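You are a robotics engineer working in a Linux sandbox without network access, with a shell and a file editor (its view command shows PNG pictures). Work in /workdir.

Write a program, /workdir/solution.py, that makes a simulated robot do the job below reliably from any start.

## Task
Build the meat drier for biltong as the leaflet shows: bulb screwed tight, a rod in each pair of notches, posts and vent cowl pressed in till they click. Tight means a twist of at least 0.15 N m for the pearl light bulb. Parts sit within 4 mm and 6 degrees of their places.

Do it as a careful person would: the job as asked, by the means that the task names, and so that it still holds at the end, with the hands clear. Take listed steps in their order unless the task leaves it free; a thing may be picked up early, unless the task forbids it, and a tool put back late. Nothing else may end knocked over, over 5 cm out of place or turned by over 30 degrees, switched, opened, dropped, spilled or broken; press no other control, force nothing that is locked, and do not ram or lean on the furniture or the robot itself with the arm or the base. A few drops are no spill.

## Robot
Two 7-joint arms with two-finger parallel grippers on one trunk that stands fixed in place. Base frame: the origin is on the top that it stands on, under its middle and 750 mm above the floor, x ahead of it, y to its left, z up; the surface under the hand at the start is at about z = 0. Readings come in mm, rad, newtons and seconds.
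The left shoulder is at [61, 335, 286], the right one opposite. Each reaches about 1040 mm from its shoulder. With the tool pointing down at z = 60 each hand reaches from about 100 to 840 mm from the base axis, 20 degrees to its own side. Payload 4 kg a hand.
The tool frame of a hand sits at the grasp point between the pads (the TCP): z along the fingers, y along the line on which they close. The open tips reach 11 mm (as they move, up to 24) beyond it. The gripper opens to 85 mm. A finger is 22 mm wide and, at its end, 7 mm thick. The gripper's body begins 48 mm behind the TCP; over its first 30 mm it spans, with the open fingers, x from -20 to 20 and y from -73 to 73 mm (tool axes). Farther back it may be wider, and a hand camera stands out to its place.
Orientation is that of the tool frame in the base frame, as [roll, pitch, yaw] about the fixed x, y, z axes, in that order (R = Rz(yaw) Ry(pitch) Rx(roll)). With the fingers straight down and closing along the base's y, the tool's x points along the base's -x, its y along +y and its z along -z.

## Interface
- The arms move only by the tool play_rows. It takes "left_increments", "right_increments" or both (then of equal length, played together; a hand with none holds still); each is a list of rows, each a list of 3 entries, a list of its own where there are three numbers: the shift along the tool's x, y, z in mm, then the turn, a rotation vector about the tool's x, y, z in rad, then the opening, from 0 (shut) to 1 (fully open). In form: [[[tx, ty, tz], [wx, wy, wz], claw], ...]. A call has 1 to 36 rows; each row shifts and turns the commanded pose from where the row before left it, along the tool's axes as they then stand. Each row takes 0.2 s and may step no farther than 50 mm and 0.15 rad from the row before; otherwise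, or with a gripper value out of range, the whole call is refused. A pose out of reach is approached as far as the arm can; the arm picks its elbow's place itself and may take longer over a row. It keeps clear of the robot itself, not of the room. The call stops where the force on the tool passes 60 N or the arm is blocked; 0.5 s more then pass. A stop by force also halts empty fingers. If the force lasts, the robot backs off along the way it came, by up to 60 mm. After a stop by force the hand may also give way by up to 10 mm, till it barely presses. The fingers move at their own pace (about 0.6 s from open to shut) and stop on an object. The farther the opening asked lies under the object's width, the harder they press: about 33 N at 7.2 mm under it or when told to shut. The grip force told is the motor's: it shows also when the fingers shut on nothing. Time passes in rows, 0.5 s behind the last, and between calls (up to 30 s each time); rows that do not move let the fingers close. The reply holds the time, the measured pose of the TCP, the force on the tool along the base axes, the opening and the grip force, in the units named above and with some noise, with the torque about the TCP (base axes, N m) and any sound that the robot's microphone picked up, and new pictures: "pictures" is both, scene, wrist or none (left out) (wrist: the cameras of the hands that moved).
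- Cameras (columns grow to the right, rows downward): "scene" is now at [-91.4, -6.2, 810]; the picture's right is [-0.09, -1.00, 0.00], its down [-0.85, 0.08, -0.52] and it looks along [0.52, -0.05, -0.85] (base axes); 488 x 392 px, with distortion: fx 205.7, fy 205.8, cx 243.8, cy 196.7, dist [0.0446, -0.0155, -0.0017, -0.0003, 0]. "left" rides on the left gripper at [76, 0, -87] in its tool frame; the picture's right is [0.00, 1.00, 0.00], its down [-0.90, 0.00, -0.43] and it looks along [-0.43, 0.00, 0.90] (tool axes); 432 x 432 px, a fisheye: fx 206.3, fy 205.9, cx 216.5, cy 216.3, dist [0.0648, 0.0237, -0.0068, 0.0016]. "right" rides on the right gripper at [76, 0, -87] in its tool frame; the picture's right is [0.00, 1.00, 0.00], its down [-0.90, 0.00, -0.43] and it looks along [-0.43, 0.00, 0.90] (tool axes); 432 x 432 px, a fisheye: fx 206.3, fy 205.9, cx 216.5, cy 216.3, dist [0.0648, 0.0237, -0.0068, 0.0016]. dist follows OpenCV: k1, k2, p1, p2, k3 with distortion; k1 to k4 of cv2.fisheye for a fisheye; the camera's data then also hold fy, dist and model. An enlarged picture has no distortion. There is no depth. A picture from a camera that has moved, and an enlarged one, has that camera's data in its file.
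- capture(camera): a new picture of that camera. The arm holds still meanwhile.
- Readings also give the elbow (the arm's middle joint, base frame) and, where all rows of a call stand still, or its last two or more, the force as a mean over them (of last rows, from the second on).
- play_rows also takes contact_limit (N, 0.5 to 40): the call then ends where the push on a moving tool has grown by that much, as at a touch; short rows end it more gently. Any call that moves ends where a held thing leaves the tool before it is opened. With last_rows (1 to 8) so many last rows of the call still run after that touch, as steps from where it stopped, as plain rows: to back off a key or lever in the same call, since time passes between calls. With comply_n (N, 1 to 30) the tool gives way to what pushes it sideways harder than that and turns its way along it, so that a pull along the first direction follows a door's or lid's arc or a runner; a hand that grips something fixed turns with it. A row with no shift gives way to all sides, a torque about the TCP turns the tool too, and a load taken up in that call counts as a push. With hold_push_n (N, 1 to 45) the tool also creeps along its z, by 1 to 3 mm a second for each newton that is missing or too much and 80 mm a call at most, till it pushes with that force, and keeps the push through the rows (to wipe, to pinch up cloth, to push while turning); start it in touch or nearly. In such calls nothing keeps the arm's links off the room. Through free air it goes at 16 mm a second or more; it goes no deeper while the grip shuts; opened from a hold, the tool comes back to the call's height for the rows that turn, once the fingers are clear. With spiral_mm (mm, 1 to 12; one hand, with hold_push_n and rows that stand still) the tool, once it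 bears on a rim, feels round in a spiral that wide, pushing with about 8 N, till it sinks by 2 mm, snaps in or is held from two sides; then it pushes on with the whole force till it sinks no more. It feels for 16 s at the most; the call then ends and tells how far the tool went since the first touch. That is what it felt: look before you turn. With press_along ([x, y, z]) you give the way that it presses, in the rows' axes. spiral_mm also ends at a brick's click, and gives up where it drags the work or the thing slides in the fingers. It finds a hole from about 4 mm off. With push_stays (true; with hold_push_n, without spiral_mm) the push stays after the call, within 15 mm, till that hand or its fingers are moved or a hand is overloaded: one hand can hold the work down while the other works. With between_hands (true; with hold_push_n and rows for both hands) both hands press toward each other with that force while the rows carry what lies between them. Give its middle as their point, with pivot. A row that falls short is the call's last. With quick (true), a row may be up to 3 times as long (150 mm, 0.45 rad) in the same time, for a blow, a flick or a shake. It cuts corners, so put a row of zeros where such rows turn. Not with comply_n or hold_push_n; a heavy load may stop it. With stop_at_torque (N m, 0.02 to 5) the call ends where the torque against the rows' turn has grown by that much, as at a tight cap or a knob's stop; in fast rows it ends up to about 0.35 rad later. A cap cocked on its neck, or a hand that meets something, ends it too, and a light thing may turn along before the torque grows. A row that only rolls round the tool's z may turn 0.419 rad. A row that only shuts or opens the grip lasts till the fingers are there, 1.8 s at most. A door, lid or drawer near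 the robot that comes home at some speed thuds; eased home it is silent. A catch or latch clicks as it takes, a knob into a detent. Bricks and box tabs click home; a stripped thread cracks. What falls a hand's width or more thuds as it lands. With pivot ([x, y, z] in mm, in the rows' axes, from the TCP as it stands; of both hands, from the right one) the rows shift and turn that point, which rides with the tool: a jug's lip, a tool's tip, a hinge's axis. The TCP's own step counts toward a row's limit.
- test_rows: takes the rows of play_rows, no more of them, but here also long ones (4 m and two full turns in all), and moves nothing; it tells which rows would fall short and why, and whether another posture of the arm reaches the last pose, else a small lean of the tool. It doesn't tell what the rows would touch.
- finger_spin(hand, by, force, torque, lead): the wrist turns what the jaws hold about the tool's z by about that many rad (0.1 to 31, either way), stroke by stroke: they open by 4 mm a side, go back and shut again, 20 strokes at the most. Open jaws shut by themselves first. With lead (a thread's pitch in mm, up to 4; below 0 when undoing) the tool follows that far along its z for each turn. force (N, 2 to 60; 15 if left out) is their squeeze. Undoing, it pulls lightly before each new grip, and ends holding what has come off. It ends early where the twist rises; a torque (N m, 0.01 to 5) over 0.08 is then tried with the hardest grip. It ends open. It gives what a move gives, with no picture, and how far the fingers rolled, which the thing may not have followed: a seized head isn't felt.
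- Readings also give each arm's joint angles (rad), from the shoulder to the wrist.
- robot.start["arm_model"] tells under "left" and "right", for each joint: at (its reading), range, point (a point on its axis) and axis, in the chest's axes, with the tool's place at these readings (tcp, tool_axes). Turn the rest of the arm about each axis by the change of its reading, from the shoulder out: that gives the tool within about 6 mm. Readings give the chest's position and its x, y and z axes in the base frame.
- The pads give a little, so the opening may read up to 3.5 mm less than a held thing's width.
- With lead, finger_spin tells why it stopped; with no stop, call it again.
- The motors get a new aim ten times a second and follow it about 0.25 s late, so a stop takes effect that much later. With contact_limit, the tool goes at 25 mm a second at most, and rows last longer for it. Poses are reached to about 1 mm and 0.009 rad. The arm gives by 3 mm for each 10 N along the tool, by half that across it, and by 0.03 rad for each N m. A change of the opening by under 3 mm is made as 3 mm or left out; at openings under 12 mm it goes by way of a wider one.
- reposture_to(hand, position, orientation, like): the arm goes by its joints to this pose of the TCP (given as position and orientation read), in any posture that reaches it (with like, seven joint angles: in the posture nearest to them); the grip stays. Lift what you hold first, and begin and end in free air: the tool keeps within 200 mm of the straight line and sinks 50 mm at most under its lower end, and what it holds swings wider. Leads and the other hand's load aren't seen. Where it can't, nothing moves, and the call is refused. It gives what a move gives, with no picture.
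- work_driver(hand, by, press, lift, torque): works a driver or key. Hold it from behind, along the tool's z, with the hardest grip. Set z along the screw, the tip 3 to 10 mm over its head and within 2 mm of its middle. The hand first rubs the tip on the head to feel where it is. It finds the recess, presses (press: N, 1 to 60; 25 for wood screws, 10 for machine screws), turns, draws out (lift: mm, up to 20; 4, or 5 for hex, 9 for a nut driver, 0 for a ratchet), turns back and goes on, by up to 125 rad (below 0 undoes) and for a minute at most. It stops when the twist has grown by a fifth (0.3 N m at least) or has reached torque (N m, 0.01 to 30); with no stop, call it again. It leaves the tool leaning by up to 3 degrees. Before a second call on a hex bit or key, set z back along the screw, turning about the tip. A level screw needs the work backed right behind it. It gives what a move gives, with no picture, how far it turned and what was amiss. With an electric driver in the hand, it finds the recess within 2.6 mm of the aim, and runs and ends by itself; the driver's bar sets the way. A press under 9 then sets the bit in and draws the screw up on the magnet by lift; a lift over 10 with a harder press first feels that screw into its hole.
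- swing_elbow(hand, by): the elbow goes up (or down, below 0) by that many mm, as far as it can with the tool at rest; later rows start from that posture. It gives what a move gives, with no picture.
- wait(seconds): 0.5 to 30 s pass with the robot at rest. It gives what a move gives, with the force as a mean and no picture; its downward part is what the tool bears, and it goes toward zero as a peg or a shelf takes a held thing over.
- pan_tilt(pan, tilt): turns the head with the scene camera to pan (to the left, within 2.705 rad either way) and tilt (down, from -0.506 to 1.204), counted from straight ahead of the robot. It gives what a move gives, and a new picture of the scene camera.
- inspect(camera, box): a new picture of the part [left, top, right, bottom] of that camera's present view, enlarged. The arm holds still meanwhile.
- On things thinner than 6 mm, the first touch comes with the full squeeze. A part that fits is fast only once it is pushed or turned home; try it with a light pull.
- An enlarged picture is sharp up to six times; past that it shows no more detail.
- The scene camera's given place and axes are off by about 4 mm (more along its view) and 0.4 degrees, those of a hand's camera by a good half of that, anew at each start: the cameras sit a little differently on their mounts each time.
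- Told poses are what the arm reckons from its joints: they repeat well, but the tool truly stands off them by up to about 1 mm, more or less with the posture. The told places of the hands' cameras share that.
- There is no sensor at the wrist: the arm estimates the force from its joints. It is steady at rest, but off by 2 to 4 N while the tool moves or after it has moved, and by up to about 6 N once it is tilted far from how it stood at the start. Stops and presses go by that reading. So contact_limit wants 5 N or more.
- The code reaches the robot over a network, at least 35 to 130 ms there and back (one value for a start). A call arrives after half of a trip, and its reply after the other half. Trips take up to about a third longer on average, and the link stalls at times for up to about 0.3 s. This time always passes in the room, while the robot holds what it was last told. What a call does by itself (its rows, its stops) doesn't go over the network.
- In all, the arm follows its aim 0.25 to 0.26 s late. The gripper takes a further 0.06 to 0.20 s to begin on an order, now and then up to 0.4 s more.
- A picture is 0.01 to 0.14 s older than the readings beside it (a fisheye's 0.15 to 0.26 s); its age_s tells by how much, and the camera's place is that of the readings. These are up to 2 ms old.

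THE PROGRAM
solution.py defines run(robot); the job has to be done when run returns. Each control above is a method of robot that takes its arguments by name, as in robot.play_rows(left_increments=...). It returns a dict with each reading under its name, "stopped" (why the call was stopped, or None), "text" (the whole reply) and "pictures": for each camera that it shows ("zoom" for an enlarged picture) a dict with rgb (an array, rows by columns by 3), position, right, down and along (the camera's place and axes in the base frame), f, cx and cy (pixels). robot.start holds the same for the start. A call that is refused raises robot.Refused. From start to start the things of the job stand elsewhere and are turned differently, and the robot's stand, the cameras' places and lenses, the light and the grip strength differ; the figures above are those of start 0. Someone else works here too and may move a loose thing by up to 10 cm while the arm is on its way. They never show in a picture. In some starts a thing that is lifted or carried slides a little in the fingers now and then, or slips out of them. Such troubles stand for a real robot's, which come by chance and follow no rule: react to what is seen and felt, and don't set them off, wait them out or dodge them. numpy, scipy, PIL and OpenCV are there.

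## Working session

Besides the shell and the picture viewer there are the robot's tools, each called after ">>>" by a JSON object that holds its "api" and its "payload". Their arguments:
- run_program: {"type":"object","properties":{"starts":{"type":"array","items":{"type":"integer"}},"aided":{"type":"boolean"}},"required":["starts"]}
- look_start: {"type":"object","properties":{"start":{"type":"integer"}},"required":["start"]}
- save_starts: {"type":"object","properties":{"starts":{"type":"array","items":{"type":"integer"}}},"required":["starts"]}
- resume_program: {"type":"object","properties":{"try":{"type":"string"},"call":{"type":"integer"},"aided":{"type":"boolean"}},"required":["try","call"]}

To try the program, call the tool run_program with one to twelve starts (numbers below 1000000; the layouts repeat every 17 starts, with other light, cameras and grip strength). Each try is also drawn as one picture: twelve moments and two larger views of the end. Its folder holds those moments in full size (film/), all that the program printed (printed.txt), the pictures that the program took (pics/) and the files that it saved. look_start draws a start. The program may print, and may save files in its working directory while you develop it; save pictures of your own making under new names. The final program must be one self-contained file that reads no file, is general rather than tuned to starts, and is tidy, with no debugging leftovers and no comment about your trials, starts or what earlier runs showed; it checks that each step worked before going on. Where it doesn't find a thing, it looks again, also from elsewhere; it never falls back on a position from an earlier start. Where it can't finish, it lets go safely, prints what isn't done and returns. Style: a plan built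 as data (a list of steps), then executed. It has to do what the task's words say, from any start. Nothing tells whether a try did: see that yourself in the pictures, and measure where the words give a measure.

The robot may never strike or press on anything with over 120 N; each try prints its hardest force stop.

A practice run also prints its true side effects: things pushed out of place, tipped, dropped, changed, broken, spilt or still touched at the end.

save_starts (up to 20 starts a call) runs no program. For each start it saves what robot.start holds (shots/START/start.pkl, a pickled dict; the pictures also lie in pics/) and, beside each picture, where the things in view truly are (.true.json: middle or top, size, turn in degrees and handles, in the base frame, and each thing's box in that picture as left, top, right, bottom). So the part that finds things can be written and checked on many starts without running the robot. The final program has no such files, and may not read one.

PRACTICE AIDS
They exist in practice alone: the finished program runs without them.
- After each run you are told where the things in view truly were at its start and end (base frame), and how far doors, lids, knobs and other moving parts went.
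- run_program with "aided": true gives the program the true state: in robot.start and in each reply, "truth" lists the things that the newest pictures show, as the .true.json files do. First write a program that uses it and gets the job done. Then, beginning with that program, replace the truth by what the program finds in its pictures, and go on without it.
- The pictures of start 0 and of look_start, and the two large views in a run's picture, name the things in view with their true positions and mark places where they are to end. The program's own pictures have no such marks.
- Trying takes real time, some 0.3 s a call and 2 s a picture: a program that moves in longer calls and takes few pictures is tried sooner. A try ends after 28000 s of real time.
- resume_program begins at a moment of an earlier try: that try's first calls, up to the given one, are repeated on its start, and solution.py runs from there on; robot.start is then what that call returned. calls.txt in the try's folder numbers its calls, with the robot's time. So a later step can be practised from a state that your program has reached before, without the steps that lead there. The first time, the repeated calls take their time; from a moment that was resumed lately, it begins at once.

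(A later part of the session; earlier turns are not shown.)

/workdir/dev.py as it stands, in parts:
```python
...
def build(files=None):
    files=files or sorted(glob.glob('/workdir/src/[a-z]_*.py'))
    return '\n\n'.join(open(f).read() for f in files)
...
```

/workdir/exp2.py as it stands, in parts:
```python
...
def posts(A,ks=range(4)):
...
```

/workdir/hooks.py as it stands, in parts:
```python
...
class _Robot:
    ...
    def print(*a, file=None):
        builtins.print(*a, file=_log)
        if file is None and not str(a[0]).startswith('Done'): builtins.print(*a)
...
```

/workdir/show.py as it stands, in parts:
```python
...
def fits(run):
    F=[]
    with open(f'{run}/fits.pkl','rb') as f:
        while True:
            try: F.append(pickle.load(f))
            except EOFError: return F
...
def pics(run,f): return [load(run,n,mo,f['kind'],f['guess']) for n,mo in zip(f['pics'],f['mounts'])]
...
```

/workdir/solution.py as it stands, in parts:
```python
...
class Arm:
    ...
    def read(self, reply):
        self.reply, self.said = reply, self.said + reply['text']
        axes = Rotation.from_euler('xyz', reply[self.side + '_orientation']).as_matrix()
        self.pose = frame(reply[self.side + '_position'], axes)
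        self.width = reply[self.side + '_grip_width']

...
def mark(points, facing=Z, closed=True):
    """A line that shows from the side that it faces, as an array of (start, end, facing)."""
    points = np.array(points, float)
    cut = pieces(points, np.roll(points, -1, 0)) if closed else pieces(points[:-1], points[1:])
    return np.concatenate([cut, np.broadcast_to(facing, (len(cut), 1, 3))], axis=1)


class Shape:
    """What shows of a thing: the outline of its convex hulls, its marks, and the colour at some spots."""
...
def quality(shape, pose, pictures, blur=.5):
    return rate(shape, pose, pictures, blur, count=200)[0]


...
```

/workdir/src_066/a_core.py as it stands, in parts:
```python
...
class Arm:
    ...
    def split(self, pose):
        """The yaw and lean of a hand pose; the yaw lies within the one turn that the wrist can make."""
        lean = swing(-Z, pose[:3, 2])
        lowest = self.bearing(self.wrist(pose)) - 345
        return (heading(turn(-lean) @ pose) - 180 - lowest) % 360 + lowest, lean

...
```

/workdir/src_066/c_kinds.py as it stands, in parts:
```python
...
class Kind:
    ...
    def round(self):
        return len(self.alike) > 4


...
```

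>>> {"api": "run_program", "payload": {"starts": [600,601,602,603,604,605,606,607,608,609,610,611]}}

```text
start 600: the program ran to its end; ended at 1473 s after 930 calls; force stops 0; side effects: none; picture: runs/067_start600/film.png
truly, at the start (base frame, mm): bulb guard middle [608.0, -405.0, 59.0], turned 45.0 degrees; end panel middle [285.0, 19.0, 111.0], turned 135.0 degrees; clear side pane middle [203.0, 101.0, 111.0], turned 135.0 degrees; end panel middle [246.0, 58.0, 111.0], turned 135.0 degrees; clear side pane middle [161.0, 143.0, 111.0], turned 135.0 degrees; hanging rod middle [527.0, -52.0, 28.0], turned 135.0 degrees; hanging rod middle [557.0, -22.0, 28.0], turned 135.0 degrees; hanging rod middle [587.0, 7.0, 28.0], turned 135.0 degrees; drier lid middle [732.0, -272.0, 29.0], turned 135.0 degrees; pearl light bulb middle [569.0, -352.0, 31.0], turned -94.0 degrees; corner post middle [410.0, 156.0, 121.0], turned 135.0 degrees; corner post middle [370.0, 195.0, 121.0], turned 135.0 degrees; corner post middle [331.0, 235.0, 121.0], turned 135.0 degrees; corner post middle [291.0, 274.0, 121.0], turned 135.0 degrees; vent cowl middle [740.0, -483.0, 22.0], turned -52.0 degrees; meat drier leaflet middle [436.0, -474.0, 133.0], turned 140.0 degrees
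truly, at the end (base frame, mm): bulb guard middle [439.0, -141.0, 87.0], turned 47.0 degrees; end panel middle [375.0, -76.0, 139.0], turned 135.0 degrees; clear side pane middle [396.0, -182.0, 139.0], turned 45.0 degrees; end panel middle [503.0, -203.0, 139.0], turned 135.0 degrees; clear side pane middle [481.0, -99.0, 139.0], turned 45.0 degrees; hanging rod middle [461.0, -118.0, 218.0], turned 135.0 degrees; hanging rod middle [440.0, -140.0, 218.0], turned 135.0 degrees; hanging rod middle [417.0, -163.0, 218.0], turned 135.0 degrees; drier lid middle [439.0, -140.0, 248.0], turned 135.0 degrees; pearl light bulb middle [439.0, -141.0, 83.0], turned 0.0 degrees; corner post middle [545.0, -162.0, 131.0], turned 135.0 degrees; corner post middle [460.0, -247.0, 131.0], turned 135.0 degrees; corner post middle [417.0, -35.0, 131.0], turned 136.0 degrees; corner post middle [333.0, -120.0, 131.0], turned 135.0 degrees; vent cowl middle [439.0, -140.0, 270.0], turned -96.0 degrees; drier base middle [439.0, -141.0, 40.0], turned 135.0 degrees
Done: screw in the bulb
Done: set the guard over the bulb
Done: press in post 1
Done: press in post 2
Done: press in post 3
Done: press in post 4
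Done: slide in end panel 1
Done: slide in end panel 2
Done: slide in clear pane 1
Done: slide in clear pane 2
Done: lay rod 1 in its notches
Done: lay rod 2 in its notches
Done: lay rod 3 in its notches
Done: set the lid on the posts
Done: press in the vent cowl

start 601: the program ran to its end; ended at 1414 s after 853 calls; force stops 0; side effects: none; picture: runs/067_start601/film.png
truly, at the start (base frame, mm): bulb guard middle [608.0, -393.0, 59.0], turned -54.0 degrees; end panel middle [285.0, 19.0, 111.0], turned 135.0 degrees; clear side pane middle [203.0, 101.0, 111.0], turned 135.0 degrees; end panel middle [246.0, 58.0, 111.0], turned 135.0 degrees; clear side pane middle [161.0, 143.0, 111.0], turned 135.0 degrees; hanging rod middle [527.0, -52.0, 28.0], turned 135.0 degrees; hanging rod middle [557.0, -22.0, 28.0], turned 135.0 degrees; hanging rod middle [587.0, 7.0, 28.0], turned 135.0 degrees; drier lid middle [732.0, -272.0, 29.0], turned 135.0 degrees; pearl light bulb middle [552.0, -276.0, 31.0], turned -62.0 degrees; corner post middle [410.0, 156.0, 121.0], turned 135.0 degrees; corner post middle [370.0, 195.0, 121.0], turned 135.0 degrees; corner post middle [331.0, 235.0, 121.0], turned 135.0 degrees; corner post middle [291.0, 274.0, 121.0], turned 135.0 degrees; vent cowl middle [702.0, -463.0, 28.0], turned 49.0 degrees; drier base middle [438.0, -141.0, 40.0], turned 135.0 degrees
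truly, at the end (base frame, mm): bulb guard middle [438.0, -141.0, 87.0], turned -56.0 degrees; end panel middle [376.0, -77.0, 139.0], turned 135.0 degrees; clear side pane middle [395.0, -183.0, 139.0], turned -135.0 degrees; end panel middle [502.0, -205.0, 139.0], turned 135.0 degrees; clear side pane middle [481.0, -100.0, 139.0], turned -135.0 degrees; hanging rod middle [461.0, -118.0, 218.0], turned 135.0 degrees; hanging rod middle [440.0, -141.0, 218.0], turned 135.0 degrees; hanging rod middle [416.0, -163.0, 218.0], turned 135.0 degrees; drier lid middle [439.0, -141.0, 248.0], turned 135.0 degrees; pearl light bulb middle [438.0, -141.0, 83.0], turned -75.0 degrees; corner post middle [544.0, -163.0, 131.0], turned 135.0 degrees; corner post middle [459.0, -248.0, 131.0], turned 135.0 degrees; corner post middle [418.0, -35.0, 131.0], turned 135.0 degrees; corner post middle [332.0, -120.0, 131.0], turned 135.0 degrees; vent cowl middle [439.0, -141.0, 270.0], turned 46.0 degrees; meat drier leaflet middle [433.0, -447.0, 133.0], turned 135.0 degrees
Done: screw in the bulb
Done: set the guard over the bulb
Done: press in post 1
Done: press in post 2
Done: press in post 3
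Done: press in post 4
Done: slide in end panel 1
Done: slide in end panel 2
Done: slide in clear pane 1
Done: slide in clear pane 2
Done: lay rod 1 in its notches
Done: lay rod 2 in its notches
Done: lay rod 3 in its notches
set the lid on the posts: the lid slipped out of the fingers
Done: set the lid on the posts
Done: press in the vent cowl

start 602: the program ran to its end; ended at 1293 s after 809 calls; force stops 0; side effects: none; picture: runs/067_start602/film.png
truly, at the start (base frame, mm): bulb guard middle [614.0, -359.0, 59.0], turned -66.0 degrees; end panel middle [285.0, 19.0, 111.0], turned 135.0 degrees; clear side pane middle [203.0, 101.0, 111.0], turned 135.0 degrees; end panel middle [246.0, 58.0, 111.0], turned 135.0 degrees; clear side pane middle [161.0, 143.0, 111.0], turned 135.0 degrees; hanging rod middle [527.0, -52.0, 28.0], turned 135.0 degrees; hanging rod middle [557.0, -22.0, 28.0], turned 135.0 degrees; hanging rod middle [587.0, 7.0, 28.0], turned 135.0 degrees; drier lid middle [732.0, -272.0, 29.0], turned 135.0 degrees; pearl light bulb middle [527.0, -314.0, 47.0], turned 135.0 degrees; corner post middle [410.0, 156.0, 121.0], turned 135.0 degrees; corner post middle [370.0, 195.0, 121.0], turned 135.0 degrees; corner post middle [331.0, 235.0, 121.0], turned 135.0 degrees; corner post middle [291.0, 274.0, 121.0], turned 135.0 degrees; vent cowl middle [691.0, -464.0, 28.0], turned -1.0 degrees; meat drier leaflet middle [424.0, -454.0, 133.0], turned 133.0 degrees
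truly, at the end (base frame, mm): bulb guard middle [439.0, -140.0, 87.0], turned -68.0 degrees; end panel middle [376.0, -76.0, 139.0], turned 135.0 degrees; clear side pane middle [396.0, -183.0, 139.0], turned -136.0 degrees; end panel middle [503.0, -204.0, 139.0], turned 135.0 degrees; clear side pane middle [482.0, -99.0, 139.0], turned -135.0 degrees; hanging rod middle [464.0, -121.0, 218.0], turned 135.0 degrees; hanging rod middle [440.0, -140.0, 218.0], turned 135.0 degrees; hanging rod middle [417.0, -163.0, 218.0], turned 135.0 degrees; drier lid middle [439.0, -141.0, 248.0], turned 135.0 degrees; pearl light bulb middle [439.0, -141.0, 83.0], turned 137.0 degrees; corner post middle [545.0, -163.0, 131.0], turned 135.0 degrees; corner post middle [459.0, -247.0, 131.0], turned 135.0 degrees; corner post middle [418.0, -35.0, 131.0], turned 135.0 degrees; corner post middle [333.0, -120.0, 131.0], turned 134.0 degrees; vent cowl middle [439.0, -141.0, 270.0], turned 0.0 degrees; meat drier leaflet middle [424.0, -454.0, 133.0], turned 133.0 degrees
Done: screw in the bulb
Done: set the guard over the bulb
Done: press in post 1
Done: press in post 2
Done: press in post 3
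Done: press in post 4
Done: slide in end panel 1
Done: slide in end panel 2
Done: slide in clear pane 1
Done: slide in clear pane 2
Done: lay rod 1 in its notches
Done: lay rod 2 in its notches
Done: lay rod 3 in its notches
Done: set the lid on the posts
Done: press in the vent cowl

start 603: the program ran to its end; ended at 1347 s after 830 calls; force stops 0; side effects: none; picture: runs/067_start603/film.png
truly, at the start (base frame, mm): bulb guard middle [615.0, -345.0, 59.0], turned -153.0 degrees; end panel middle [285.0, 19.0, 111.0], turned 135.0 degrees; clear side pane middle [203.0, 101.0, 111.0], turned 135.0 degrees; end panel middle [246.0, 58.0, 111.0], turned 135.0 degrees; clear side pane middle [161.0, 143.0, 111.0], turned 135.0 degrees; hanging rod middle [527.0, -52.0, 28.0], turned 135.0 degrees; hanging rod middle [557.0, -22.0, 28.0], turned 135.0 degrees; hanging rod middle [587.0, 7.0, 28.0], turned 135.0 degrees; drier lid middle [732.0, -272.0, 29.0], turned 135.0 degrees; pearl light bulb middle [563.0, -291.0, 31.0], turned 79.0 degrees; corner post middle [410.0, 156.0, 121.0], turned 135.0 degrees; corner post middle [370.0, 195.0, 121.0], turned 135.0 degrees; corner post middle [331.0, 235.0, 121.0], turned 135.0 degrees; corner post middle [291.0, 274.0, 121.0], turned 135.0 degrees; vent cowl middle [714.0, -435.0, 28.0], turned 123.0 degrees; meat drier leaflet middle [460.0, -474.0, 133.0], turned 136.0 degrees
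truly, at the end (base frame, mm): bulb guard middle [439.0, -140.0, 87.0], turned -152.0 degrees; end panel middle [376.0, -75.0, 139.0], turned 134.0 degrees; clear side pane middle [395.0, -181.0, 139.0], turned -136.0 degrees; end panel middle [502.0, -204.0, 139.0], turned 134.0 degrees; clear side pane middle [481.0, -98.0, 139.0], turned -136.0 degrees; hanging rod middle [463.0, -117.0, 218.0], turned 134.0 degrees; hanging rod middle [440.0, -139.0, 218.0], turned 134.0 degrees; hanging rod middle [416.0, -163.0, 218.0], turned 134.0 degrees; drier lid middle [438.0, -140.0, 248.0], turned 134.0 degrees; pearl light bulb middle [439.0, -141.0, 83.0], turned -58.0 degrees; corner post middle [544.0, -163.0, 131.0], turned 134.0 degrees; corner post middle [458.0, -247.0, 131.0], turned 134.0 degrees; corner post middle [419.0, -34.0, 131.0], turned 135.0 degrees; corner post middle [333.0, -118.0, 131.0], turned 134.0 degrees; vent cowl middle [438.0, -140.0, 270.0], turned 118.0 degrees; drier base middle [439.0, -141.0, 40.0], turned 134.0 degrees
Done: screw in the bulb
Done: set the guard over the bulb
Done: press in post 1
Done: press in post 2
Done: press in post 3
Done: press in post 4
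Done: slide in end panel 1
Done: slide in end panel 2
Done: slide in clear pane 1
Done: slide in clear pane 2
Done: lay rod 1 in its notches
Done: lay rod 2 in its notches
Done: lay rod 3 in its notches
Done: set the lid on the posts
Done: press in the vent cowl

start 604: the program ran to its end; ended at 1412 s after 834 calls; force stops 0; side effects: none; picture: runs/067_start604/film.png
truly, at the start (base frame, mm): bulb guard middle [598.0, -371.0, 59.0], turned 135.0 degrees; end panel middle [285.0, 19.0, 111.0], turned 135.0 degrees; clear side pane middle [203.0, 101.0, 111.0], turned 135.0 degrees; end panel middle [246.0, 58.0, 111.0], turned 135.0 degrees; clear side pane middle [161.0, 143.0, 111.0], turned 135.0 degrees; hanging rod middle [527.0, -52.0, 28.0], turned 135.0 degrees; hanging rod middle [557.0, -22.0, 28.0], turned 135.0 degrees; hanging rod middle [587.0, 7.0, 28.0], turned 135.0 degrees; drier lid middle [778.0, -281.0, 29.0], turned 32.0 degrees; pearl light bulb middle [578.0, -262.0, 31.0], turned 31.0 degrees; corner post middle [410.0, 156.0, 121.0], turned 135.0 degrees; corner post middle [370.0, 195.0, 121.0], turned 135.0 degrees; corner post middle [331.0, 235.0, 121.0], turned 135.0 degrees; corner post middle [291.0, 274.0, 121.0], turned 135.0 degrees; vent cowl middle [668.0, -442.0, 28.0], turned 135.0 degrees; meat drier leaflet middle [443.0, -448.0, 133.0], turned 134.0 degrees
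truly, at the end (base frame, mm): bulb guard middle [437.0, -141.0, 87.0], turned 134.0 degrees; end panel middle [376.0, -74.0, 139.0], turned 134.0 degrees; clear side pane middle [395.0, -181.0, 139.0], turned -136.0 degrees; end panel middle [501.0, -205.0, 139.0], turned 134.0 degrees; clear side pane middle [481.0, -98.0, 139.0], turned -136.0 degrees; hanging rod middle [462.0, -117.0, 218.0], turned 134.0 degrees; hanging rod middle [439.0, -139.0, 218.0], turned 134.0 degrees; hanging rod middle [416.0, -161.0, 218.0], turned 134.0 degrees; drier lid middle [438.0, -141.0, 248.0], turned -46.0 degrees; pearl light bulb middle [438.0, -141.0, 83.0], turned -59.0 degrees; corner post middle [544.0, -164.0, 131.0], turned 134.0 degrees; corner post middle [457.0, -247.0, 131.0], turned 133.0 degrees; corner post middle [419.0, -34.0, 131.0], turned 134.0 degrees; corner post middle [333.0, -117.0, 131.0], turned 134.0 degrees; vent cowl middle [438.0, -141.0, 270.0], turned 139.0 degrees; drier base middle [438.0, -141.0, 40.0], turned 134.0 degrees
Done: screw in the bulb
Done: set the guard over the bulb
Done: press in post 1
Done: press in post 2
Done: press in post 3
Done: press in post 4
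Done: slide in end panel 1
Done: slide in end panel 2
Done: slide in clear pane 1
Done: slide in clear pane 2
Done: lay rod 1 in its notches
Done: lay rod 2 in its notches
Done: lay rod 3 in its notches
Done: set the lid on the posts
Done: press in the vent cowl

start 605: the program ran to its end; ended at 1416 s after 865 calls; force stops 0; side effects: none; picture: runs/067_start605/film.png
truly, at the start (base frame, mm): bulb guard middle [569.0, -293.0, 59.0], turned -34.0 degrees; end panel middle [285.0, 19.0, 111.0], turned 135.0 degrees; clear side pane middle [203.0, 101.0, 111.0], turned 135.0 degrees; end panel middle [246.0, 58.0, 111.0], turned 135.0 degrees; clear side pane middle [161.0, 143.0, 111.0], turned 135.0 degrees; hanging rod middle [527.0, -52.0, 28.0], turned 135.0 degrees; hanging rod middle [557.0, -23.0, 28.0], turned 135.0 degrees; hanging rod middle [587.0, 7.0, 28.0], turned 135.0 degrees; drier lid middle [732.0, -272.0, 29.0], turned 135.0 degrees; pearl light bulb middle [732.0, -487.0, 24.0], turned 83.0 degrees; corner post middle [410.0, 156.0, 121.0], turned 135.0 degrees; corner post middle [371.0, 195.0, 121.0], turned 135.0 degrees; corner post middle [331.0, 235.0, 121.0], turned 135.0 degrees; corner post middle [291.0, 274.0, 121.0], turned 135.0 degrees; vent cowl middle [636.0, -373.0, 28.0], turned -20.0 degrees; drier base middle [438.0, -141.0, 40.0], turned 135.0 degrees
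truly, at the end (base frame, mm): bulb guard middle [438.0, -141.0, 87.0], turned -36.0 degrees; end panel middle [375.0, -77.0, 139.0], turned 135.0 degrees; clear side pane middle [395.0, -183.0, 139.0], turned -135.0 degrees; end panel middle [502.0, -205.0, 139.0], turned 135.0 degrees; clear side pane middle [481.0, -100.0, 139.0], turned -135.0 degrees; hanging rod middle [462.0, -118.0, 218.0], turned 135.0 degrees; hanging rod middle [440.0, -141.0, 218.0], turned 135.0 degrees; hanging rod middle [416.0, -164.0, 218.0], turned 135.0 degrees; drier lid middle [438.0, -142.0, 248.0], turned 135.0 degrees; pearl light bulb middle [438.0, -142.0, 83.0], turned -77.0 degrees; corner post middle [544.0, -163.0, 131.0], turned 135.0 degrees; corner post middle [459.0, -248.0, 131.0], turned 135.0 degrees; corner post middle [417.0, -36.0, 131.0], turned 135.0 degrees; corner post middle [332.0, -120.0, 131.0], turned 135.0 degrees; vent cowl middle [438.0, -142.0, 270.0], turned -16.0 degrees; drier base middle [438.0, -142.0, 40.0], turned 135.0 degrees
Done: screw in the bulb
Done: set the guard over the bulb
Done: press in post 1
Done: press in post 2
Done: press in post 3
Done: press in post 4
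Done: slide in end panel 1
Done: slide in end panel 2
Done: slide in clear pane 1
Done: slide in clear pane 2
Done: lay rod 1 in its notches
Done: lay rod 2 in its notches
Done: lay rod 3 in its notches
Done: set the lid on the posts
Done: press in the vent cowl

start 606: the program ran to its end; ended at 1370 s after 832 calls; force stops 0; side effects: none; picture: runs/067_start606/film.png
truly, at the start (base frame, mm): bulb guard middle [637.0, -183.0, 59.0], turned 49.0 degrees; end panel middle [285.0, 19.0, 111.0], turned 135.0 degrees; clear side pane middle [203.0, 101.0, 111.0], turned 135.0 degrees; end panel middle [246.0, 58.0, 111.0], turned 135.0 degrees; clear side pane middle [161.0, 143.0, 111.0], turned 135.0 degrees; hanging rod middle [527.0, -52.0, 28.0], turned 135.0 degrees; hanging rod middle [557.0, -22.0, 28.0], turned 135.0 degrees; hanging rod middle [587.0, 7.0, 28.0], turned 135.0 degrees; drier lid middle [784.0, -295.0, 29.0], turned -32.0 degrees; pearl light bulb middle [547.0, -277.0, 31.0], turned 18.0 degrees; corner post middle [410.0, 156.0, 121.0], turned 135.0 degrees; corner post middle [370.0, 195.0, 121.0], turned 135.0 degrees; corner post middle [331.0, 235.0, 121.0], turned 135.0 degrees; corner post middle [291.0, 274.0, 121.0], turned 135.0 degrees; vent cowl middle [679.0, -465.0, 28.0], turned -158.0 degrees; meat drier leaflet middle [422.0, -484.0, 133.0], turned 142.0 degrees
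truly, at the end (base frame, mm): bulb guard middle [438.0, -140.0, 87.0], turned 45.0 degrees; end panel middle [375.0, -76.0, 139.0], turned 135.0 degrees; clear side pane middle [395.0, -183.0, 139.0], turned -135.0 degrees; end panel middle [502.0, -203.0, 139.0], turned 135.0 degrees; clear side pane middle [481.0, -98.0, 139.0], turned 45.0 degrees; hanging rod middle [461.0, -118.0, 218.0], turned 135.0 degrees; hanging rod middle [440.0, -140.0, 218.0], turned 135.0 degrees; hanging rod middle [417.0, -162.0, 218.0], turned 135.0 degrees; drier lid middle [438.0, -140.0, 248.0], turned -45.0 degrees; pearl light bulb middle [438.0, -141.0, 83.0], turned -38.0 degrees; corner post middle [544.0, -162.0, 131.0], turned 135.0 degrees; corner post middle [459.0, -247.0, 131.0], turned 135.0 degrees; corner post middle [417.0, -35.0, 131.0], turned 135.0 degrees; corner post middle [332.0, -120.0, 131.0], turned 135.0 degrees; vent cowl middle [438.0, -140.0, 270.0], turned -160.0 degrees; drier base middle [438.0, -141.0, 40.0], turned 135.0 degrees
Done: screw in the bulb
Done: set the guard over the bulb
Done: press in post 1
Done: press in post 2
Done: press in post 3
Done: press in post 4
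Done: slide in end panel 1
Done: slide in end panel 2
Done: slide in clear pane 1
Done: slide in clear pane 2
Done: lay rod 1 in its notches
Done: lay rod 2 in its notches
Done: lay rod 3 in its notches
Done: set the lid on the posts
Done: press in the vent cowl

start 607: the program ran to its end; ended at 1365 s after 871 calls; force stops 0; side effects: none; picture: runs/067_start607/film.png
truly, at the start (base frame, mm): bulb guard middle [598.0, -371.0, 59.0], turned 135.0 degrees; end panel middle [285.0, 19.0, 111.0], turned 135.0 degrees; clear side pane middle [203.0, 101.0, 111.0], turned 135.0 degrees; end panel middle [246.0, 58.0, 111.0], turned 135.0 degrees; clear side pane middle [161.0, 143.0, 111.0], turned 135.0 degrees; hanging rod middle [527.0, -52.0, 28.0], turned 135.0 degrees; hanging rod middle [557.0, -22.0, 28.0], turned 135.0 degrees; hanging rod middle [587.0, 7.0, 28.0], turned 135.0 degrees; drier lid middle [708.0, -261.0, 29.0], turned -59.0 degrees; pearl light bulb middle [298.0, -224.0, 19.0], turned 126.0 degrees; corner post middle [410.0, 156.0, 121.0], turned 135.0 degrees; corner post middle [370.0, 195.0, 121.0], turned 135.0 degrees; corner post middle [331.0, 235.0, 121.0], turned 135.0 degrees; corner post middle [291.0, 274.0, 121.0], turned 135.0 degrees; vent cowl middle [668.0, -442.0, 28.0], turned 135.0 degrees; meat drier leaflet middle [469.0, -476.0, 133.0], turned 137.0 degrees
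truly, at the end (base frame, mm): bulb guard middle [439.0, -141.0, 87.0], turned 132.0 degrees; end panel middle [375.0, -76.0, 139.0], turned 135.0 degrees; clear side pane middle [395.0, -183.0, 139.0], turned 45.0 degrees; end panel middle [503.0, -203.0, 139.0], turned 135.0 degrees; clear side pane middle [481.0, -99.0, 139.0], turned 45.0 degrees; hanging rod middle [462.0, -118.0, 218.0], turned 135.0 degrees; hanging rod middle [440.0, -140.0, 218.0], turned 135.0 degrees; hanging rod middle [418.0, -163.0, 218.0], turned 135.0 degrees; drier lid middle [439.0, -141.0, 248.0], turned -45.0 degrees; pearl light bulb middle [438.0, -141.0, 83.0], turned -89.0 degrees; corner post middle [545.0, -162.0, 131.0], turned 135.0 degrees; corner post middle [460.0, -247.0, 131.0], turned 135.0 degrees; corner post middle [417.0, -35.0, 131.0], turned 135.0 degrees; corner post middle [332.0, -120.0, 131.0], turned 135.0 degrees; vent cowl middle [439.0, -141.0, 270.0], turned 134.0 degrees; drier base middle [438.0, -141.0, 40.0], turned 135.0 degrees
Done: screw in the bulb
Done: set the guard over the bulb
Done: press in post 1
Done: press in post 2
Done: press in post 3
Done: press in post 4
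Done: slide in end panel 1
Done: slide in end panel 2
Done: slide in clear pane 1
Done: slide in clear pane 2
Done: lay rod 1 in its notches
Done: lay rod 2 in its notches
Done: lay rod 3 in its notches
Done: set the lid on the posts
Done: press in the vent cowl

start 608: the program ran to its end; ended at 1376 s after 896 calls; force stops 0; side effects: none; picture: runs/067_start608/film.png
truly, at the start (base frame, mm): bulb guard middle [613.0, -406.0, 59.0], turned 142.0 degrees; end panel middle [285.0, 19.0, 111.0], turned 135.0 degrees; clear side pane middle [203.0, 101.0, 111.0], turned 135.0 degrees; end panel middle [246.0, 58.0, 111.0], turned 135.0 degrees; clear side pane middle [161.0, 143.0, 111.0], turned 135.0 degrees; hanging rod middle [527.0, -52.0, 28.0], turned 135.0 degrees; hanging rod middle [557.0, -22.0, 28.0], turned 135.0 degrees; hanging rod middle [587.0, 7.0, 28.0], turned 135.0 degrees; drier lid middle [704.0, -259.0, 29.0], turned -28.0 degrees; pearl light bulb middle [527.0, -314.0, 47.0], turned 135.0 degrees; corner post middle [410.0, 156.0, 121.0], turned 135.0 degrees; corner post middle [370.0, 195.0, 121.0], turned 135.0 degrees; corner post middle [331.0, 235.0, 121.0], turned 135.0 degrees; corner post middle [291.0, 274.0, 121.0], turned 135.0 degrees; vent cowl middle [767.0, -463.0, 16.0], turned -57.0 degrees; meat drier leaflet middle [430.0, -464.0, 133.0], turned 127.0 degrees
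truly, at the end (base frame, mm): bulb guard middle [437.0, -141.0, 87.0], turned 143.0 degrees; end panel middle [498.0, -207.0, 139.0], turned 133.0 degrees; clear side pane middle [482.0, -99.0, 139.0], turned -137.0 degrees; end panel middle [376.0, -75.0, 139.0], turned 133.0 degrees; clear side pane middle [394.0, -181.0, 139.0], turned -137.0 degrees; hanging rod middle [414.0, -163.0, 218.0], turned 133.0 degrees; hanging rod middle [437.0, -142.0, 218.0], turned 133.0 degrees; hanging rod middle [461.0, -119.0, 218.0], turned 133.0 degrees; drier lid middle [437.0, -140.0, 248.0], turned -47.0 degrees; pearl light bulb middle [438.0, -141.0, 83.0], turned 138.0 degrees; corner post middle [333.0, -116.0, 131.0], turned 133.0 degrees; corner post middle [421.0, -34.0, 131.0], turned 133.0 degrees; corner post middle [455.0, -248.0, 131.0], turned 133.0 degrees; corner post middle [543.0, -166.0, 131.0], turned 133.0 degrees; vent cowl middle [437.0, -140.0, 270.0], turned -61.0 degrees; drier base middle [438.0, -141.0, 40.0], turned 133.0 degrees
Done: screw in the bulb
Done: set the guard over the bulb
Done: press in post 1
Done: press in post 2
Done: press in post 3
Done: press in post 4
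Done: slide in end panel 1
Done: slide in end panel 2
Done: slide in clear pane 1
Done: slide in clear pane 2
Done: lay rod 1 in its notches
Done: lay rod 2 in its notches
Done: lay rod 3 in its notches
Done: set the lid on the posts
Done: press in the vent cowl

start 609: the program ran to its end; ended at 1407 s after 849 calls; force stops 0; side effects: none; picture: runs/067_start609/film.png
truly, at the start (base frame, mm): bulb guard middle [617.0, -364.0, 59.0], turned -180.0 degrees; end panel middle [285.0, 19.0, 111.0], turned 135.0 degrees; clear side pane middle [203.0, 101.0, 111.0], turned 135.0 degrees; end panel middle [246.0, 58.0, 111.0], turned 135.0 degrees; clear side pane middle [161.0, 143.0, 111.0], turned 135.0 degrees; hanging rod middle [527.0, -52.0, 28.0], turned 135.0 degrees; hanging rod middle [557.0, -22.0, 28.0], turned 135.0 degrees; hanging rod middle [587.0, 7.0, 28.0], turned 135.0 degrees; drier lid middle [787.0, -261.0, 29.0], turned -139.0 degrees; pearl light bulb middle [568.0, -251.0, 31.0], turned 37.0 degrees; corner post middle [410.0, 156.0, 121.0], turned 135.0 degrees; corner post middle [370.0, 195.0, 121.0], turned 135.0 degrees; corner post middle [331.0, 235.0, 121.0], turned 135.0 degrees; corner post middle [291.0, 274.0, 121.0], turned 135.0 degrees; vent cowl middle [714.0, -476.0, 28.0], turned 114.0 degrees; meat drier leaflet middle [425.0, -458.0, 133.0], turned 138.0 degrees
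truly, at the end (base frame, mm): bulb guard middle [439.0, -140.0, 87.0], turned 176.0 degrees; end panel middle [377.0, -76.0, 139.0], turned 135.0 degrees; clear side pane middle [398.0, -183.0, 139.0], turned -135.0 degrees; end panel middle [504.0, -204.0, 139.0], turned 135.0 degrees; clear side pane middle [482.0, -98.0, 139.0], turned -135.0 degrees; hanging rod middle [463.0, -118.0, 218.0], turned 135.0 degrees; hanging rod middle [441.0, -140.0, 218.0], turned 135.0 degrees; hanging rod middle [418.0, -162.0, 218.0], turned 135.0 degrees; drier lid middle [440.0, -141.0, 248.0], turned 135.0 degrees; pearl light bulb middle [440.0, -141.0, 83.0], turned -122.0 degrees; corner post middle [546.0, -162.0, 131.0], turned 135.0 degrees; corner post middle [460.0, -247.0, 131.0], turned 135.0 degrees; corner post middle [419.0, -35.0, 131.0], turned 135.0 degrees; corner post middle [334.0, -119.0, 131.0], turned 135.0 degrees; vent cowl middle [440.0, -141.0, 270.0], turned 116.0 degrees; meat drier leaflet middle [425.0, -458.0, 133.0], turned 138.0 degrees
Done: screw in the bulb
Done: set the guard over the bulb
Done: press in post 1
Done: press in post 2
Done: press in post 3
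Done: press in post 4
Done: slide in end panel 1
Done: slide in end panel 2
Done: slide in clear pane 1
Done: slide in clear pane 2
Done: lay rod 1 in its notches
Done: lay rod 2 in its notches
Done: lay rod 3 in its notches
Done: set the lid on the posts
Done: press in the vent cowl

start 610: the program ran to its end; ended at 1439 s after 861 calls; force stops 0; side effects: none; picture: runs/067_start610/film.png
truly, at the start (base frame, mm): bulb guard middle [587.0, -359.0, 59.0], turned 55.0 degrees; end panel middle [285.0, 19.0, 111.0], turned 135.0 degrees; clear side pane middle [203.0, 101.0, 111.0], turned 135.0 degrees; end panel middle [246.0, 58.0, 111.0], turned 135.0 degrees; clear side pane middle [161.0, 143.0, 111.0], turned 135.0 degrees; hanging rod middle [527.0, -52.0, 28.0], turned 135.0 degrees; hanging rod middle [557.0, -22.0, 28.0], turned 135.0 degrees; hanging rod middle [587.0, 7.0, 28.0], turned 135.0 degrees; drier lid middle [757.0, -226.0, 29.0], turned -36.0 degrees; pearl light bulb middle [654.0, -438.0, 31.0], turned -154.0 degrees; corner post middle [410.0, 156.0, 121.0], turned 135.0 degrees; corner post middle [370.0, 195.0, 121.0], turned 135.0 degrees; corner post middle [331.0, 235.0, 121.0], turned 135.0 degrees; corner post middle [291.0, 274.0, 121.0], turned 135.0 degrees; vent cowl middle [752.0, -473.0, 22.0], turned 139.0 degrees; meat drier leaflet middle [418.0, -460.0, 133.0], turned 131.0 degrees
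truly, at the end (base frame, mm): bulb guard middle [439.0, -140.0, 87.0], turned 55.0 degrees; end panel middle [376.0, -75.0, 139.0], turned 134.0 degrees; clear side pane middle [397.0, -183.0, 139.0], turned -136.0 degrees; end panel middle [502.0, -204.0, 139.0], turned 134.0 degrees; clear side pane middle [481.0, -98.0, 139.0], turned -136.0 degrees; hanging rod middle [462.0, -117.0, 218.0], turned 134.0 degrees; hanging rod middle [440.0, -139.0, 218.0], turned 134.0 degrees; hanging rod middle [417.0, -163.0, 218.0], turned 134.0 degrees; drier lid middle [439.0, -140.0, 248.0], turned -45.0 degrees; pearl light bulb middle [439.0, -140.0, 83.0], turned -99.0 degrees; corner post middle [544.0, -163.0, 131.0], turned 134.0 degrees; corner post middle [459.0, -247.0, 131.0], turned 134.0 degrees; corner post middle [419.0, -34.0, 131.0], turned 134.0 degrees; corner post middle [333.0, -118.0, 131.0], turned 134.0 degrees; vent cowl middle [439.0, -140.0, 270.0], turned 78.0 degrees; drier base middle [439.0, -140.0, 40.0], turned 134.0 degrees
Done: screw in the bulb
Done: set the guard over the bulb
Done: press in post 1
Done: press in post 2
Done: press in post 3
Done: press in post 4
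Done: slide in end panel 1
Done: slide in end panel 2
Done: slide in clear pane 1
Done: slide in clear pane 2
Done: lay rod 1 in its notches
Done: lay rod 2 in its notches
Done: lay rod 3 in its notches
Done: set the lid on the posts
Done: press in the vent cowl

start 611: the program ran to its end; ended at 1393 s after 842 calls; force stops 0; side effects: none; picture: runs/067_start611/film.png
truly, at the start (base frame, mm): bulb guard middle [634.0, -363.0, 59.0], turned 68.0 degrees; end panel middle [285.0, 19.0, 111.0], turned 135.0 degrees; clear side pane middle [203.0, 101.0, 111.0], turned 135.0 degrees; end panel middle [246.0, 58.0, 111.0], turned 135.0 degrees; clear side pane middle [161.0, 143.0, 111.0], turned 135.0 degrees; hanging rod middle [527.0, -52.0, 28.0], turned 135.0 degrees; hanging rod middle [557.0, -23.0, 28.0], turned 135.0 degrees; hanging rod middle [587.0, 7.0, 28.0], turned 135.0 degrees; drier lid middle [732.0, -272.0, 29.0], turned 135.0 degrees; pearl light bulb middle [529.0, -257.0, 31.0], turned 97.0 degrees; corner post middle [410.0, 156.0, 121.0], turned 135.0 degrees; corner post middle [371.0, 195.0, 121.0], turned 135.0 degrees; corner post middle [331.0, 235.0, 121.0], turned 135.0 degrees; corner post middle [291.0, 274.0, 121.0], turned 135.0 degrees; vent cowl middle [694.0, -467.0, 28.0], turned 151.0 degrees; drier board middle [484.0, -95.0, 18.0], turned 135.0 degrees
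truly, at the end (base frame, mm): bulb guard middle [439.0, -142.0, 87.0], turned 64.0 degrees; end panel middle [378.0, -75.0, 139.0], turned 133.0 degrees; clear side pane middle [395.0, -182.0, 139.0], turned -137.0 degrees; end panel middle [500.0, -206.0, 139.0], turned 133.0 degrees; clear side pane middle [482.0, -100.0, 139.0], turned -137.0 degrees; hanging rod middle [462.0, -119.0, 218.0], turned 133.0 degrees; hanging rod middle [440.0, -140.0, 218.0], turned 133.0 degrees; hanging rod middle [416.0, -163.0, 218.0], turned 133.0 degrees; drier lid middle [439.0, -141.0, 248.0], turned 133.0 degrees; pearl light bulb middle [439.0, -141.0, 83.0], turned 114.0 degrees; corner post middle [544.0, -166.0, 131.0], turned 133.0 degrees; corner post middle [456.0, -248.0, 131.0], turned 133.0 degrees; corner post middle [421.0, -35.0, 131.0], turned 133.0 degrees; corner post middle [333.0, -117.0, 131.0], turned 133.0 degrees; vent cowl middle [439.0, -141.0, 270.0], turned 158.0 degrees; drier base middle [439.0, -141.0, 40.0], turned 133.0 degrees
Done: screw in the bulb
Done: set the guard over the bulb
Done: press in post 1
Done: press in post 2
Done: press in post 3
Done: press in post 4
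Done: slide in end panel 1
Done: slide in end panel 2
Done: slide in clear pane 1
Done: slide in clear pane 2
Done: lay rod 1 in its notches
Done: lay rod 2 in its notches
Done: lay rod 3 in its notches
Done: set the lid on the posts
Done: press in the vent cowl
```

```bash
cd /workdir && python3 -c "
import dev
print('solution.py is the clean build:', open('solution.py').read()==dev.build())"; ls runs/067_start601 | head; ls -d runs/06[7-9]* ; head -c 700 runs/067_start601/calls.txt; echo; grep -n "finger_spin" runs/067_start601/calls.txt | cut -c1-400; grep -c . runs/067_start601/calls.txt; grep -n -i "snap\|thud\|left the tool" runs/067_start601/calls.txt | cut -c1-260 | head
```

```text
solution.py is the clean build: True
calls.txt
film
film.png
pics
printed.txt
solution.py
runs/067_start600
runs/067_start601
runs/067_start602
runs/067_start603
runs/067_start604
runs/067_start605
runs/067_start606
runs/067_start607
runs/067_start608
runs/067_start609
runs/067_start610
runs/067_start611
1 1.3 s play_rows
2 2.2 s play_rows
3 6.9 s reposture_to
4 13.9 s reposture_to
5 14.9 s play_rows
6 15.0 s capture
7 15.2 s capture
8 22.2 s play_rows
9 22.3 s capture
10 22.5 s inspect
11 22.6 s inspect
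12 25.0 s play_rows
13 25.2 s capture
14 25.3 s inspect
15 25.4 s inspect
16 28.0 s play_rows
17 28.2 s capture
18 28.3 s inspect
19 28.4 s inspect
20 31.1 s play_rows
21 31.2 s capture
22 31.3 s inspect
23 31.4 s inspect
24 34.1 s play_rows
25 34.2 s capture
26 34.3 s inspect
27 34.5 s inspect
28 44.8 s play_rows
29 44.9 s inspect
30 50.3 s play_rows
31 50.4 s inspect
32 53.9 s play_rows
33 54.0 s inspect
34 59.4 s play_rows
35 59.7 s inspect
36 92.3 s play_rows
37 92.4 s inspect
38 99.0 s 
110:110 249.2 s finger_spin
853
```

View /workdir/runs/067_start601/film.png

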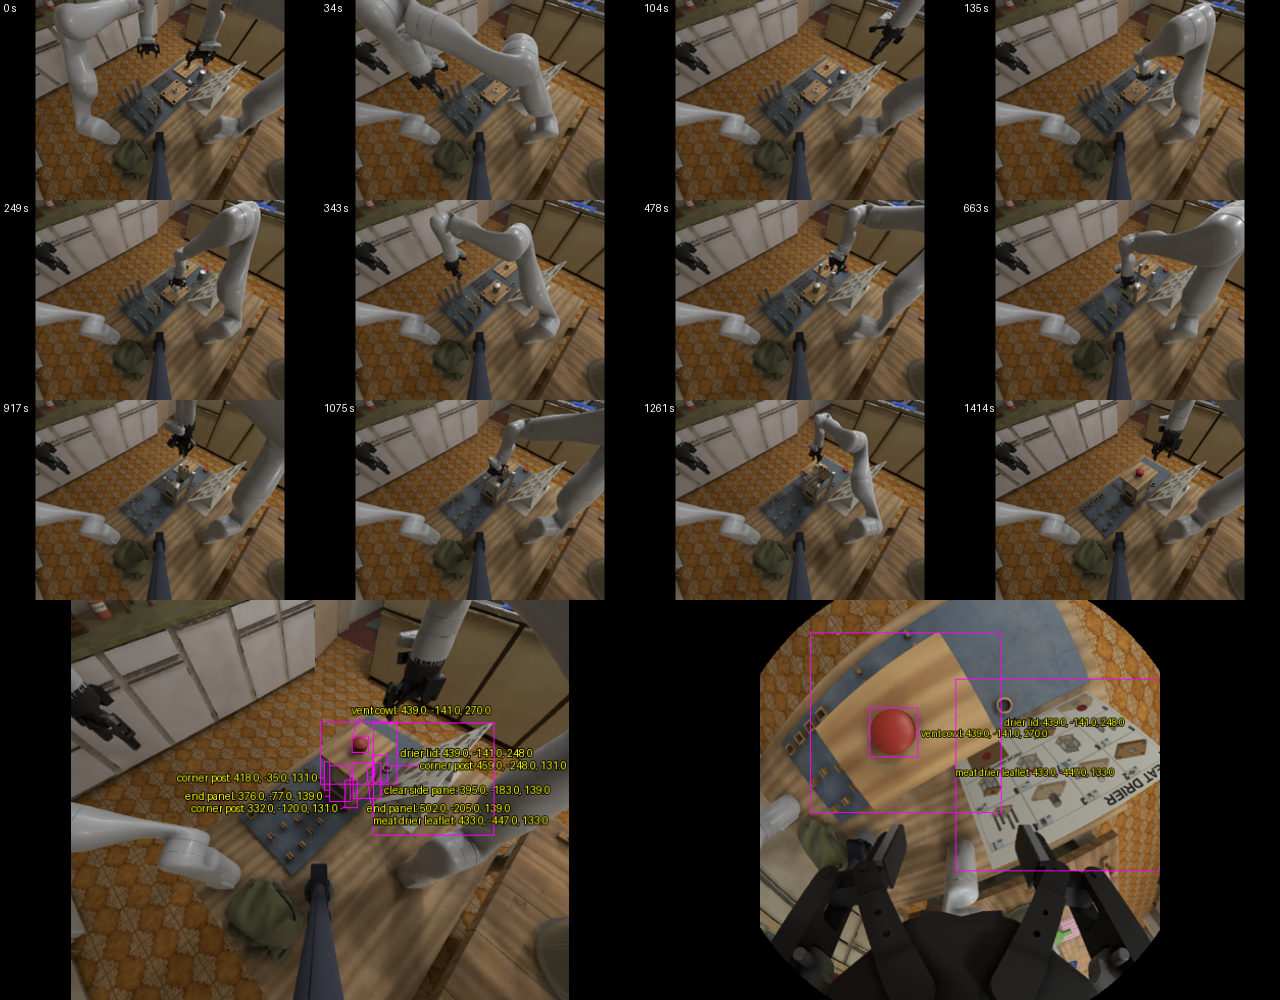

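```bash
cd /workdir && cat > measure.py <<'EOF'
import numpy as np,sys
# per start: guard, end, pane, end, pane, rod x3, lid, bulb, post x4, cowl (x y each)
def report(D):
    for n,t in D.items():
        p=np.array(t.split(),float).reshape(-1,2); posts=p[10:14]; c=posts.mean(0)
        a=np.radians(135); R=lambda a:np.array([[np.cos(a),-np.sin(a)],[np.sin(a),np.cos(a)]])
        q=(posts-c)@R(a); nom=np.sign(q)*(90,60); a+=np.arctan2((nom[:,0]*q[:,1]-nom[:,1]*q[:,0]).sum(),(nom*q).sum())
        q=(p-c)@R(a); seat=np.zeros_like(q); seat[10:14]=nom
        for i in (1,3): seat[i,0]=90*np.sign(q[i,0])
        for i in (2,4): seat[i,1]=60*np.sign(q[i,1])
        seat[5:8,1]=np.round(q[5:8,1]/32)*32
        e=np.linalg.norm(q-seat,axis=1)
        print(n,'yaw %.1f'%np.degrees(a),'rods',np.round(q[5:8],1).tolist(),'worst rod %.1f other %.1f'%(e[5:8].max(),np.delete(e,[5,6,7]).max()))
if __name__=='__main__': report({
600:"439 -141 375 -76 396 -182 503 -203 481 -99 461 -118 440 -140 417 -163 439 -140 439 -141 545 -162 460 -247 417 -35 333 -120 439 -140",
601:"438 -141 376 -77 395 -183 502 -205 481 -100 461 -118 440 -141 416 -163 439 -141 438 -141 544 -163 459 -248 418 -35 332 -120 439 -141",
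602:"439 -140 376 -76 396 -183 503 -204 482 -99 464 -121 440 -140 417 -163 439 -141 439 -141 545 -163 459 -247 418 -35 333 -120 439 -141",
603:"439 -140 376 -75 395 -181 502 -204 481 -98 463 -117 440 -139 416 -163 438 -140 439 -141 544 -163 458 -247 419 -34 333 -118 438 -140",
604:"437 -141 376 -74 395 -181 501 -205 481 -98 462 -117 439 -139 416 -161 438 -141 438 -141 544 -164 457 -247 419 -34 333 -117 438 -141",
605:"438 -141 375 -77 395 -183 502 -205 481 -100 462 -118 440 -141 416 -164 438 -142 438 -142 544 -163 459 -248 417 -36 332 -120 438 -142",
606:"438 -140 375 -76 395 -183 502 -203 481 -98 461 -118 440 -140 417 -162 438 -140 438 -141 544 -162 459 -247 417 -35 332 -120 438 -140",
607:"439 -141 375 -76 395 -183 503 -203 481 -99 462 -118 440 -140 418 -163 439 -141 438 -141 545 -162 460 -247 417 -35 332 -120 439 -141",
608:"437 -141 498 -207 482 -99 376 -75 394 -181 414 -163 437 -142 461 -119 437 -140 438 -141 333 -116 421 -34 455 -248 543 -166 437 -140",
609:"439 -140 377 -76 398 -183 504 -204 482 -98 463 -118 441 -140 418 -162 440 -141 440 -141 546 -162 460 -247 419 -35 334 -119 440 -141",
610:"439 -140 376 -75 397 -183 502 -204 481 -98 462 -117 440 -139 417 -163 439 -140 439 -140 544 -163 459 -247 419 -34 333 -118 439 -140",
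611:"439 -142 378 -75 395 -182 500 -206 482 -100 462 -119 440 -140 416 -163 439 -141 439 -141 544 -166 456 -248 421 -35 333 -117 439 -141"})
EOF
python3 measure.py; echo; grep -h "DONE lay rod" runs/060*/log.txt runs/066*/log.txt | sed -E 's/.*rod ([0-9]).*miss \[ *([^]]*)\].*/\1 \2/' | awk '{u=(-$2+$3)*.707; v=(-$2-$3)*.707; n[$1]++; su[$1]+=u; sv[$1]+=v; if(u*u>m[$1]) m[$1]=u*u} END{for(k in n) printf "rod %s: n %d mean along %.1f across %.1f max along %.1f\n",k,n[k],su[k]/n[k],sv[k]/n[k],sqrt(m[k])}'; ls start0/pics; for f in runs/067_start6*/calls.txt; do echo -n "$(grep -c finger_spin $f) "; done
```

```text
600 yaw 135.1 rods [[0.5, -32.0], [-0.2, -1.6], [-0.1, 30.9]] worst rod 1.6 other 1.6
601 yaw 134.7 rods [[0.7, -32.7], [-0.9, -1.6], [0.4, 30.9]] worst rod 1.8 other 1.2
602 yaw 134.7 rods [[-3.4, -32.2], [0.0, -1.8], [-0.1, 30.8]] worst rod 3.4 other 1.5
603 yaw 134.2 rods [[-0.2, -33.9], [0.0, -2.1], [-0.5, 31.8]] worst rod 2.1 other 1.4
604 yaw 133.8 rods [[0.5, -33.4], [0.6, -1.6], [0.6, 30.2]] worst rod 1.8 other 1.5
605 yaw 134.9 rods [[-0.1, -33.8], [-0.9, -1.9], [-0.2, 31.3]] worst rod 2.1 other 1.2
606 yaw 135.0 rods [[0.0, -32.5], [-0.7, -2.1], [-0.0, 29.7]] worst rod 2.3 other 1.7
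607 yaw 135.2 rods [[-0.4, -32.9], [-0.4, -1.8], [-1.0, 30.1]] worst rod 2.2 other 1.6
608 yaw 132.8 rods [[0.2, 32.6], [-0.1, 1.4], [0.5, -31.8]] worst rod 1.4 other 1.4
609 yaw 134.7 rods [[-0.2, -32.5], [-0.3, -1.4], [0.2, 30.4]] worst rod 1.6 other 1.1
610 yaw 134.3 rods [[0.6, -33.1], [0.2, -1.9], [-0.9, 31.3]] worst rod 2.0 other 1.3
611 yaw 133.1 rods [[0.4, -32.5], [0.1, -2.1], [-0.3, 31.1]] worst rod 2.1 other 1.3

rod 1: n 23 mean along -0.1 across -0.4 max along 2.5
rod 2: n 23 mean along -0.1 across -0.0 max along 1.7
rod 3: n 23 mean along 0.1 across 0.2 max along 1.3
000_left.json
000_left.png
000_right.json
000_right.png
000_scene.json
000_scene.png
1 1 1 1 1 1 1 1 1 1 1 1 
```

```bash
cd /workdir && cp solution.py solution_067.py && cp -r src src_067 && cat > notch_test.py <<'EOF'
import show,numpy as np,sys,glob
m=show.m
def shape(d,w=4.5,depth=24):
    marks=[]
    for y in (-1.5,1.5):
        for x in (-d,0,d):
            marks.append(m.mark([(x+a,y,z) for a,z in [(8.5,198),(w,191),(w,198-depth),(-w,198-depth),(-w,191),(-8.5,198)]],m.Y*y,False))
    return m.Shape(marks=marks)
ds=np.arange(28,36.1,1); ws=(4,4.5,5,5.5,6,6.5); T=[]; W=[]
for run in sorted(glob.glob('/workdir/runs/066_start4*'))[:8]:
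    F=[f for f in show.fits(run) if f['shape']=='END_PANEL' and len(f['pics'])==2 and f['q']>.5][:6]
    for f in F:
        P=show.pics(run,f)
        T.append([m.quality(shape(d),f['pose'],P,.4) for d in ds])
        d=ds[np.argmax(T[-1])]; W.append([m.quality(shape(d,w),f['pose'],P,.4) for w in ws])
print(len(T)); print(dict(zip(ds.tolist(),np.mean(T,0).round(2).tolist()))); print(dict(zip(ws,np.mean(W,0).round(2).tolist())))
EOF
python3 notch_test.py; for r in 066_start403 066_start404 066_start410; do grep -E "== 1[0-3] |fit #[0-9]+ ROD|standing" runs/$r/log.txt | sed -E 's/ +/ /g' | grep -B2 "standing" | grep ROD | cut -d' ' -f5-22 | sed -n '1p;3p;5p' | cut -c1-120; done; grep -E "fit #[0-9]+ END_PANEL" runs/066_start404/log.txt | sed -E 's/ +/ /g' | cut -c1-100 | sed -n '15,16p'
```

```text
48
{28.0: 0.21, 29.0: 0.24, 30.0: 0.34, 31.0: 0.48, 32.0: 0.52, 33.0: 0.44, 34.0: 0.33, 35.0: 0.25, 36.0: 0.21}
{4: 0.46, 4.5: 0.52, 5: 0.52, 5.5: 0.5, 6: 0.42, 6.5: 0.35}
fit #16 ROD q0.64 [ -0.3 -103.2 28. ] z[1.0, -0.0, -0.0] h-228.5 ERR[-0.7 -0.5 -0. ] tilt15
fit #730 ROD q0.54 [ -0.8 34.4 216.8] z[-1.0, 0.03, 0.0] h-123.4 ERR[-0.6 -0.8 -1.2] tilt15 (0s)
fit #758 ROD q0.51 [ 0.3 64.8 217.6] z[-1.0, 0.03, -0.01] h7.7 ERR[-0.8 -0.1 -0.4] tilt15 (0s)
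fit #16 ROD q0.66 [ -0.2 -103.1 28. ] z[1.0, -0.0, 0.01] h16.8 ERR[-0.6 -0.4 -0. ] tilt15
fit #697 ROD q0.57 [ -0.7 34.8 216.8] z[-1.0, -0.0, -0.0] h13.8 ERR[-0.4 -0.4 -1.2] tilt15 (0s)
fit #725 ROD q0.54 [ 0.6 64.8 217.8] z[-1.0, 0.0, -0.01] h5.5 ERR[-0.5 -0.2 -0.2] tilt15 (0s)
fit #16 ROD q0.64 [ 0.7 -102.9 28. ] z[1.0, 0.0, 0.01] h17.6 ERR[ 0.3 -0.2 -0. ]
fit #802 ROD q0.52 [ 1.8 93.9 217.5] z[1.0, -0.04, -0.0] h-107.7 ERR[ 0.7 -0.7 -0.5] tilt15 (0s)
fit #824 ROD q0.49 [ 0.8 63.4 217.9] z[1.0, -0.04, -0.0] h-118.3 ERR[ 0.4 -0.8 -0.1] tilt15 (0s)
 337 627.1 < fit #338 END_PANEL q0.70 [135.5 64.2 52.7] z[0.0, 0.01, 1.0] h-270.0 ERR[-0.4 -0.5 0.7]
 337 627.1 < fit #339 END_PANEL q0.70 [135.2 64. 52.6] z[0.0, 0.01, 1.0] h-270.0 ERR[-0.6 -0.7 0.6] 
```

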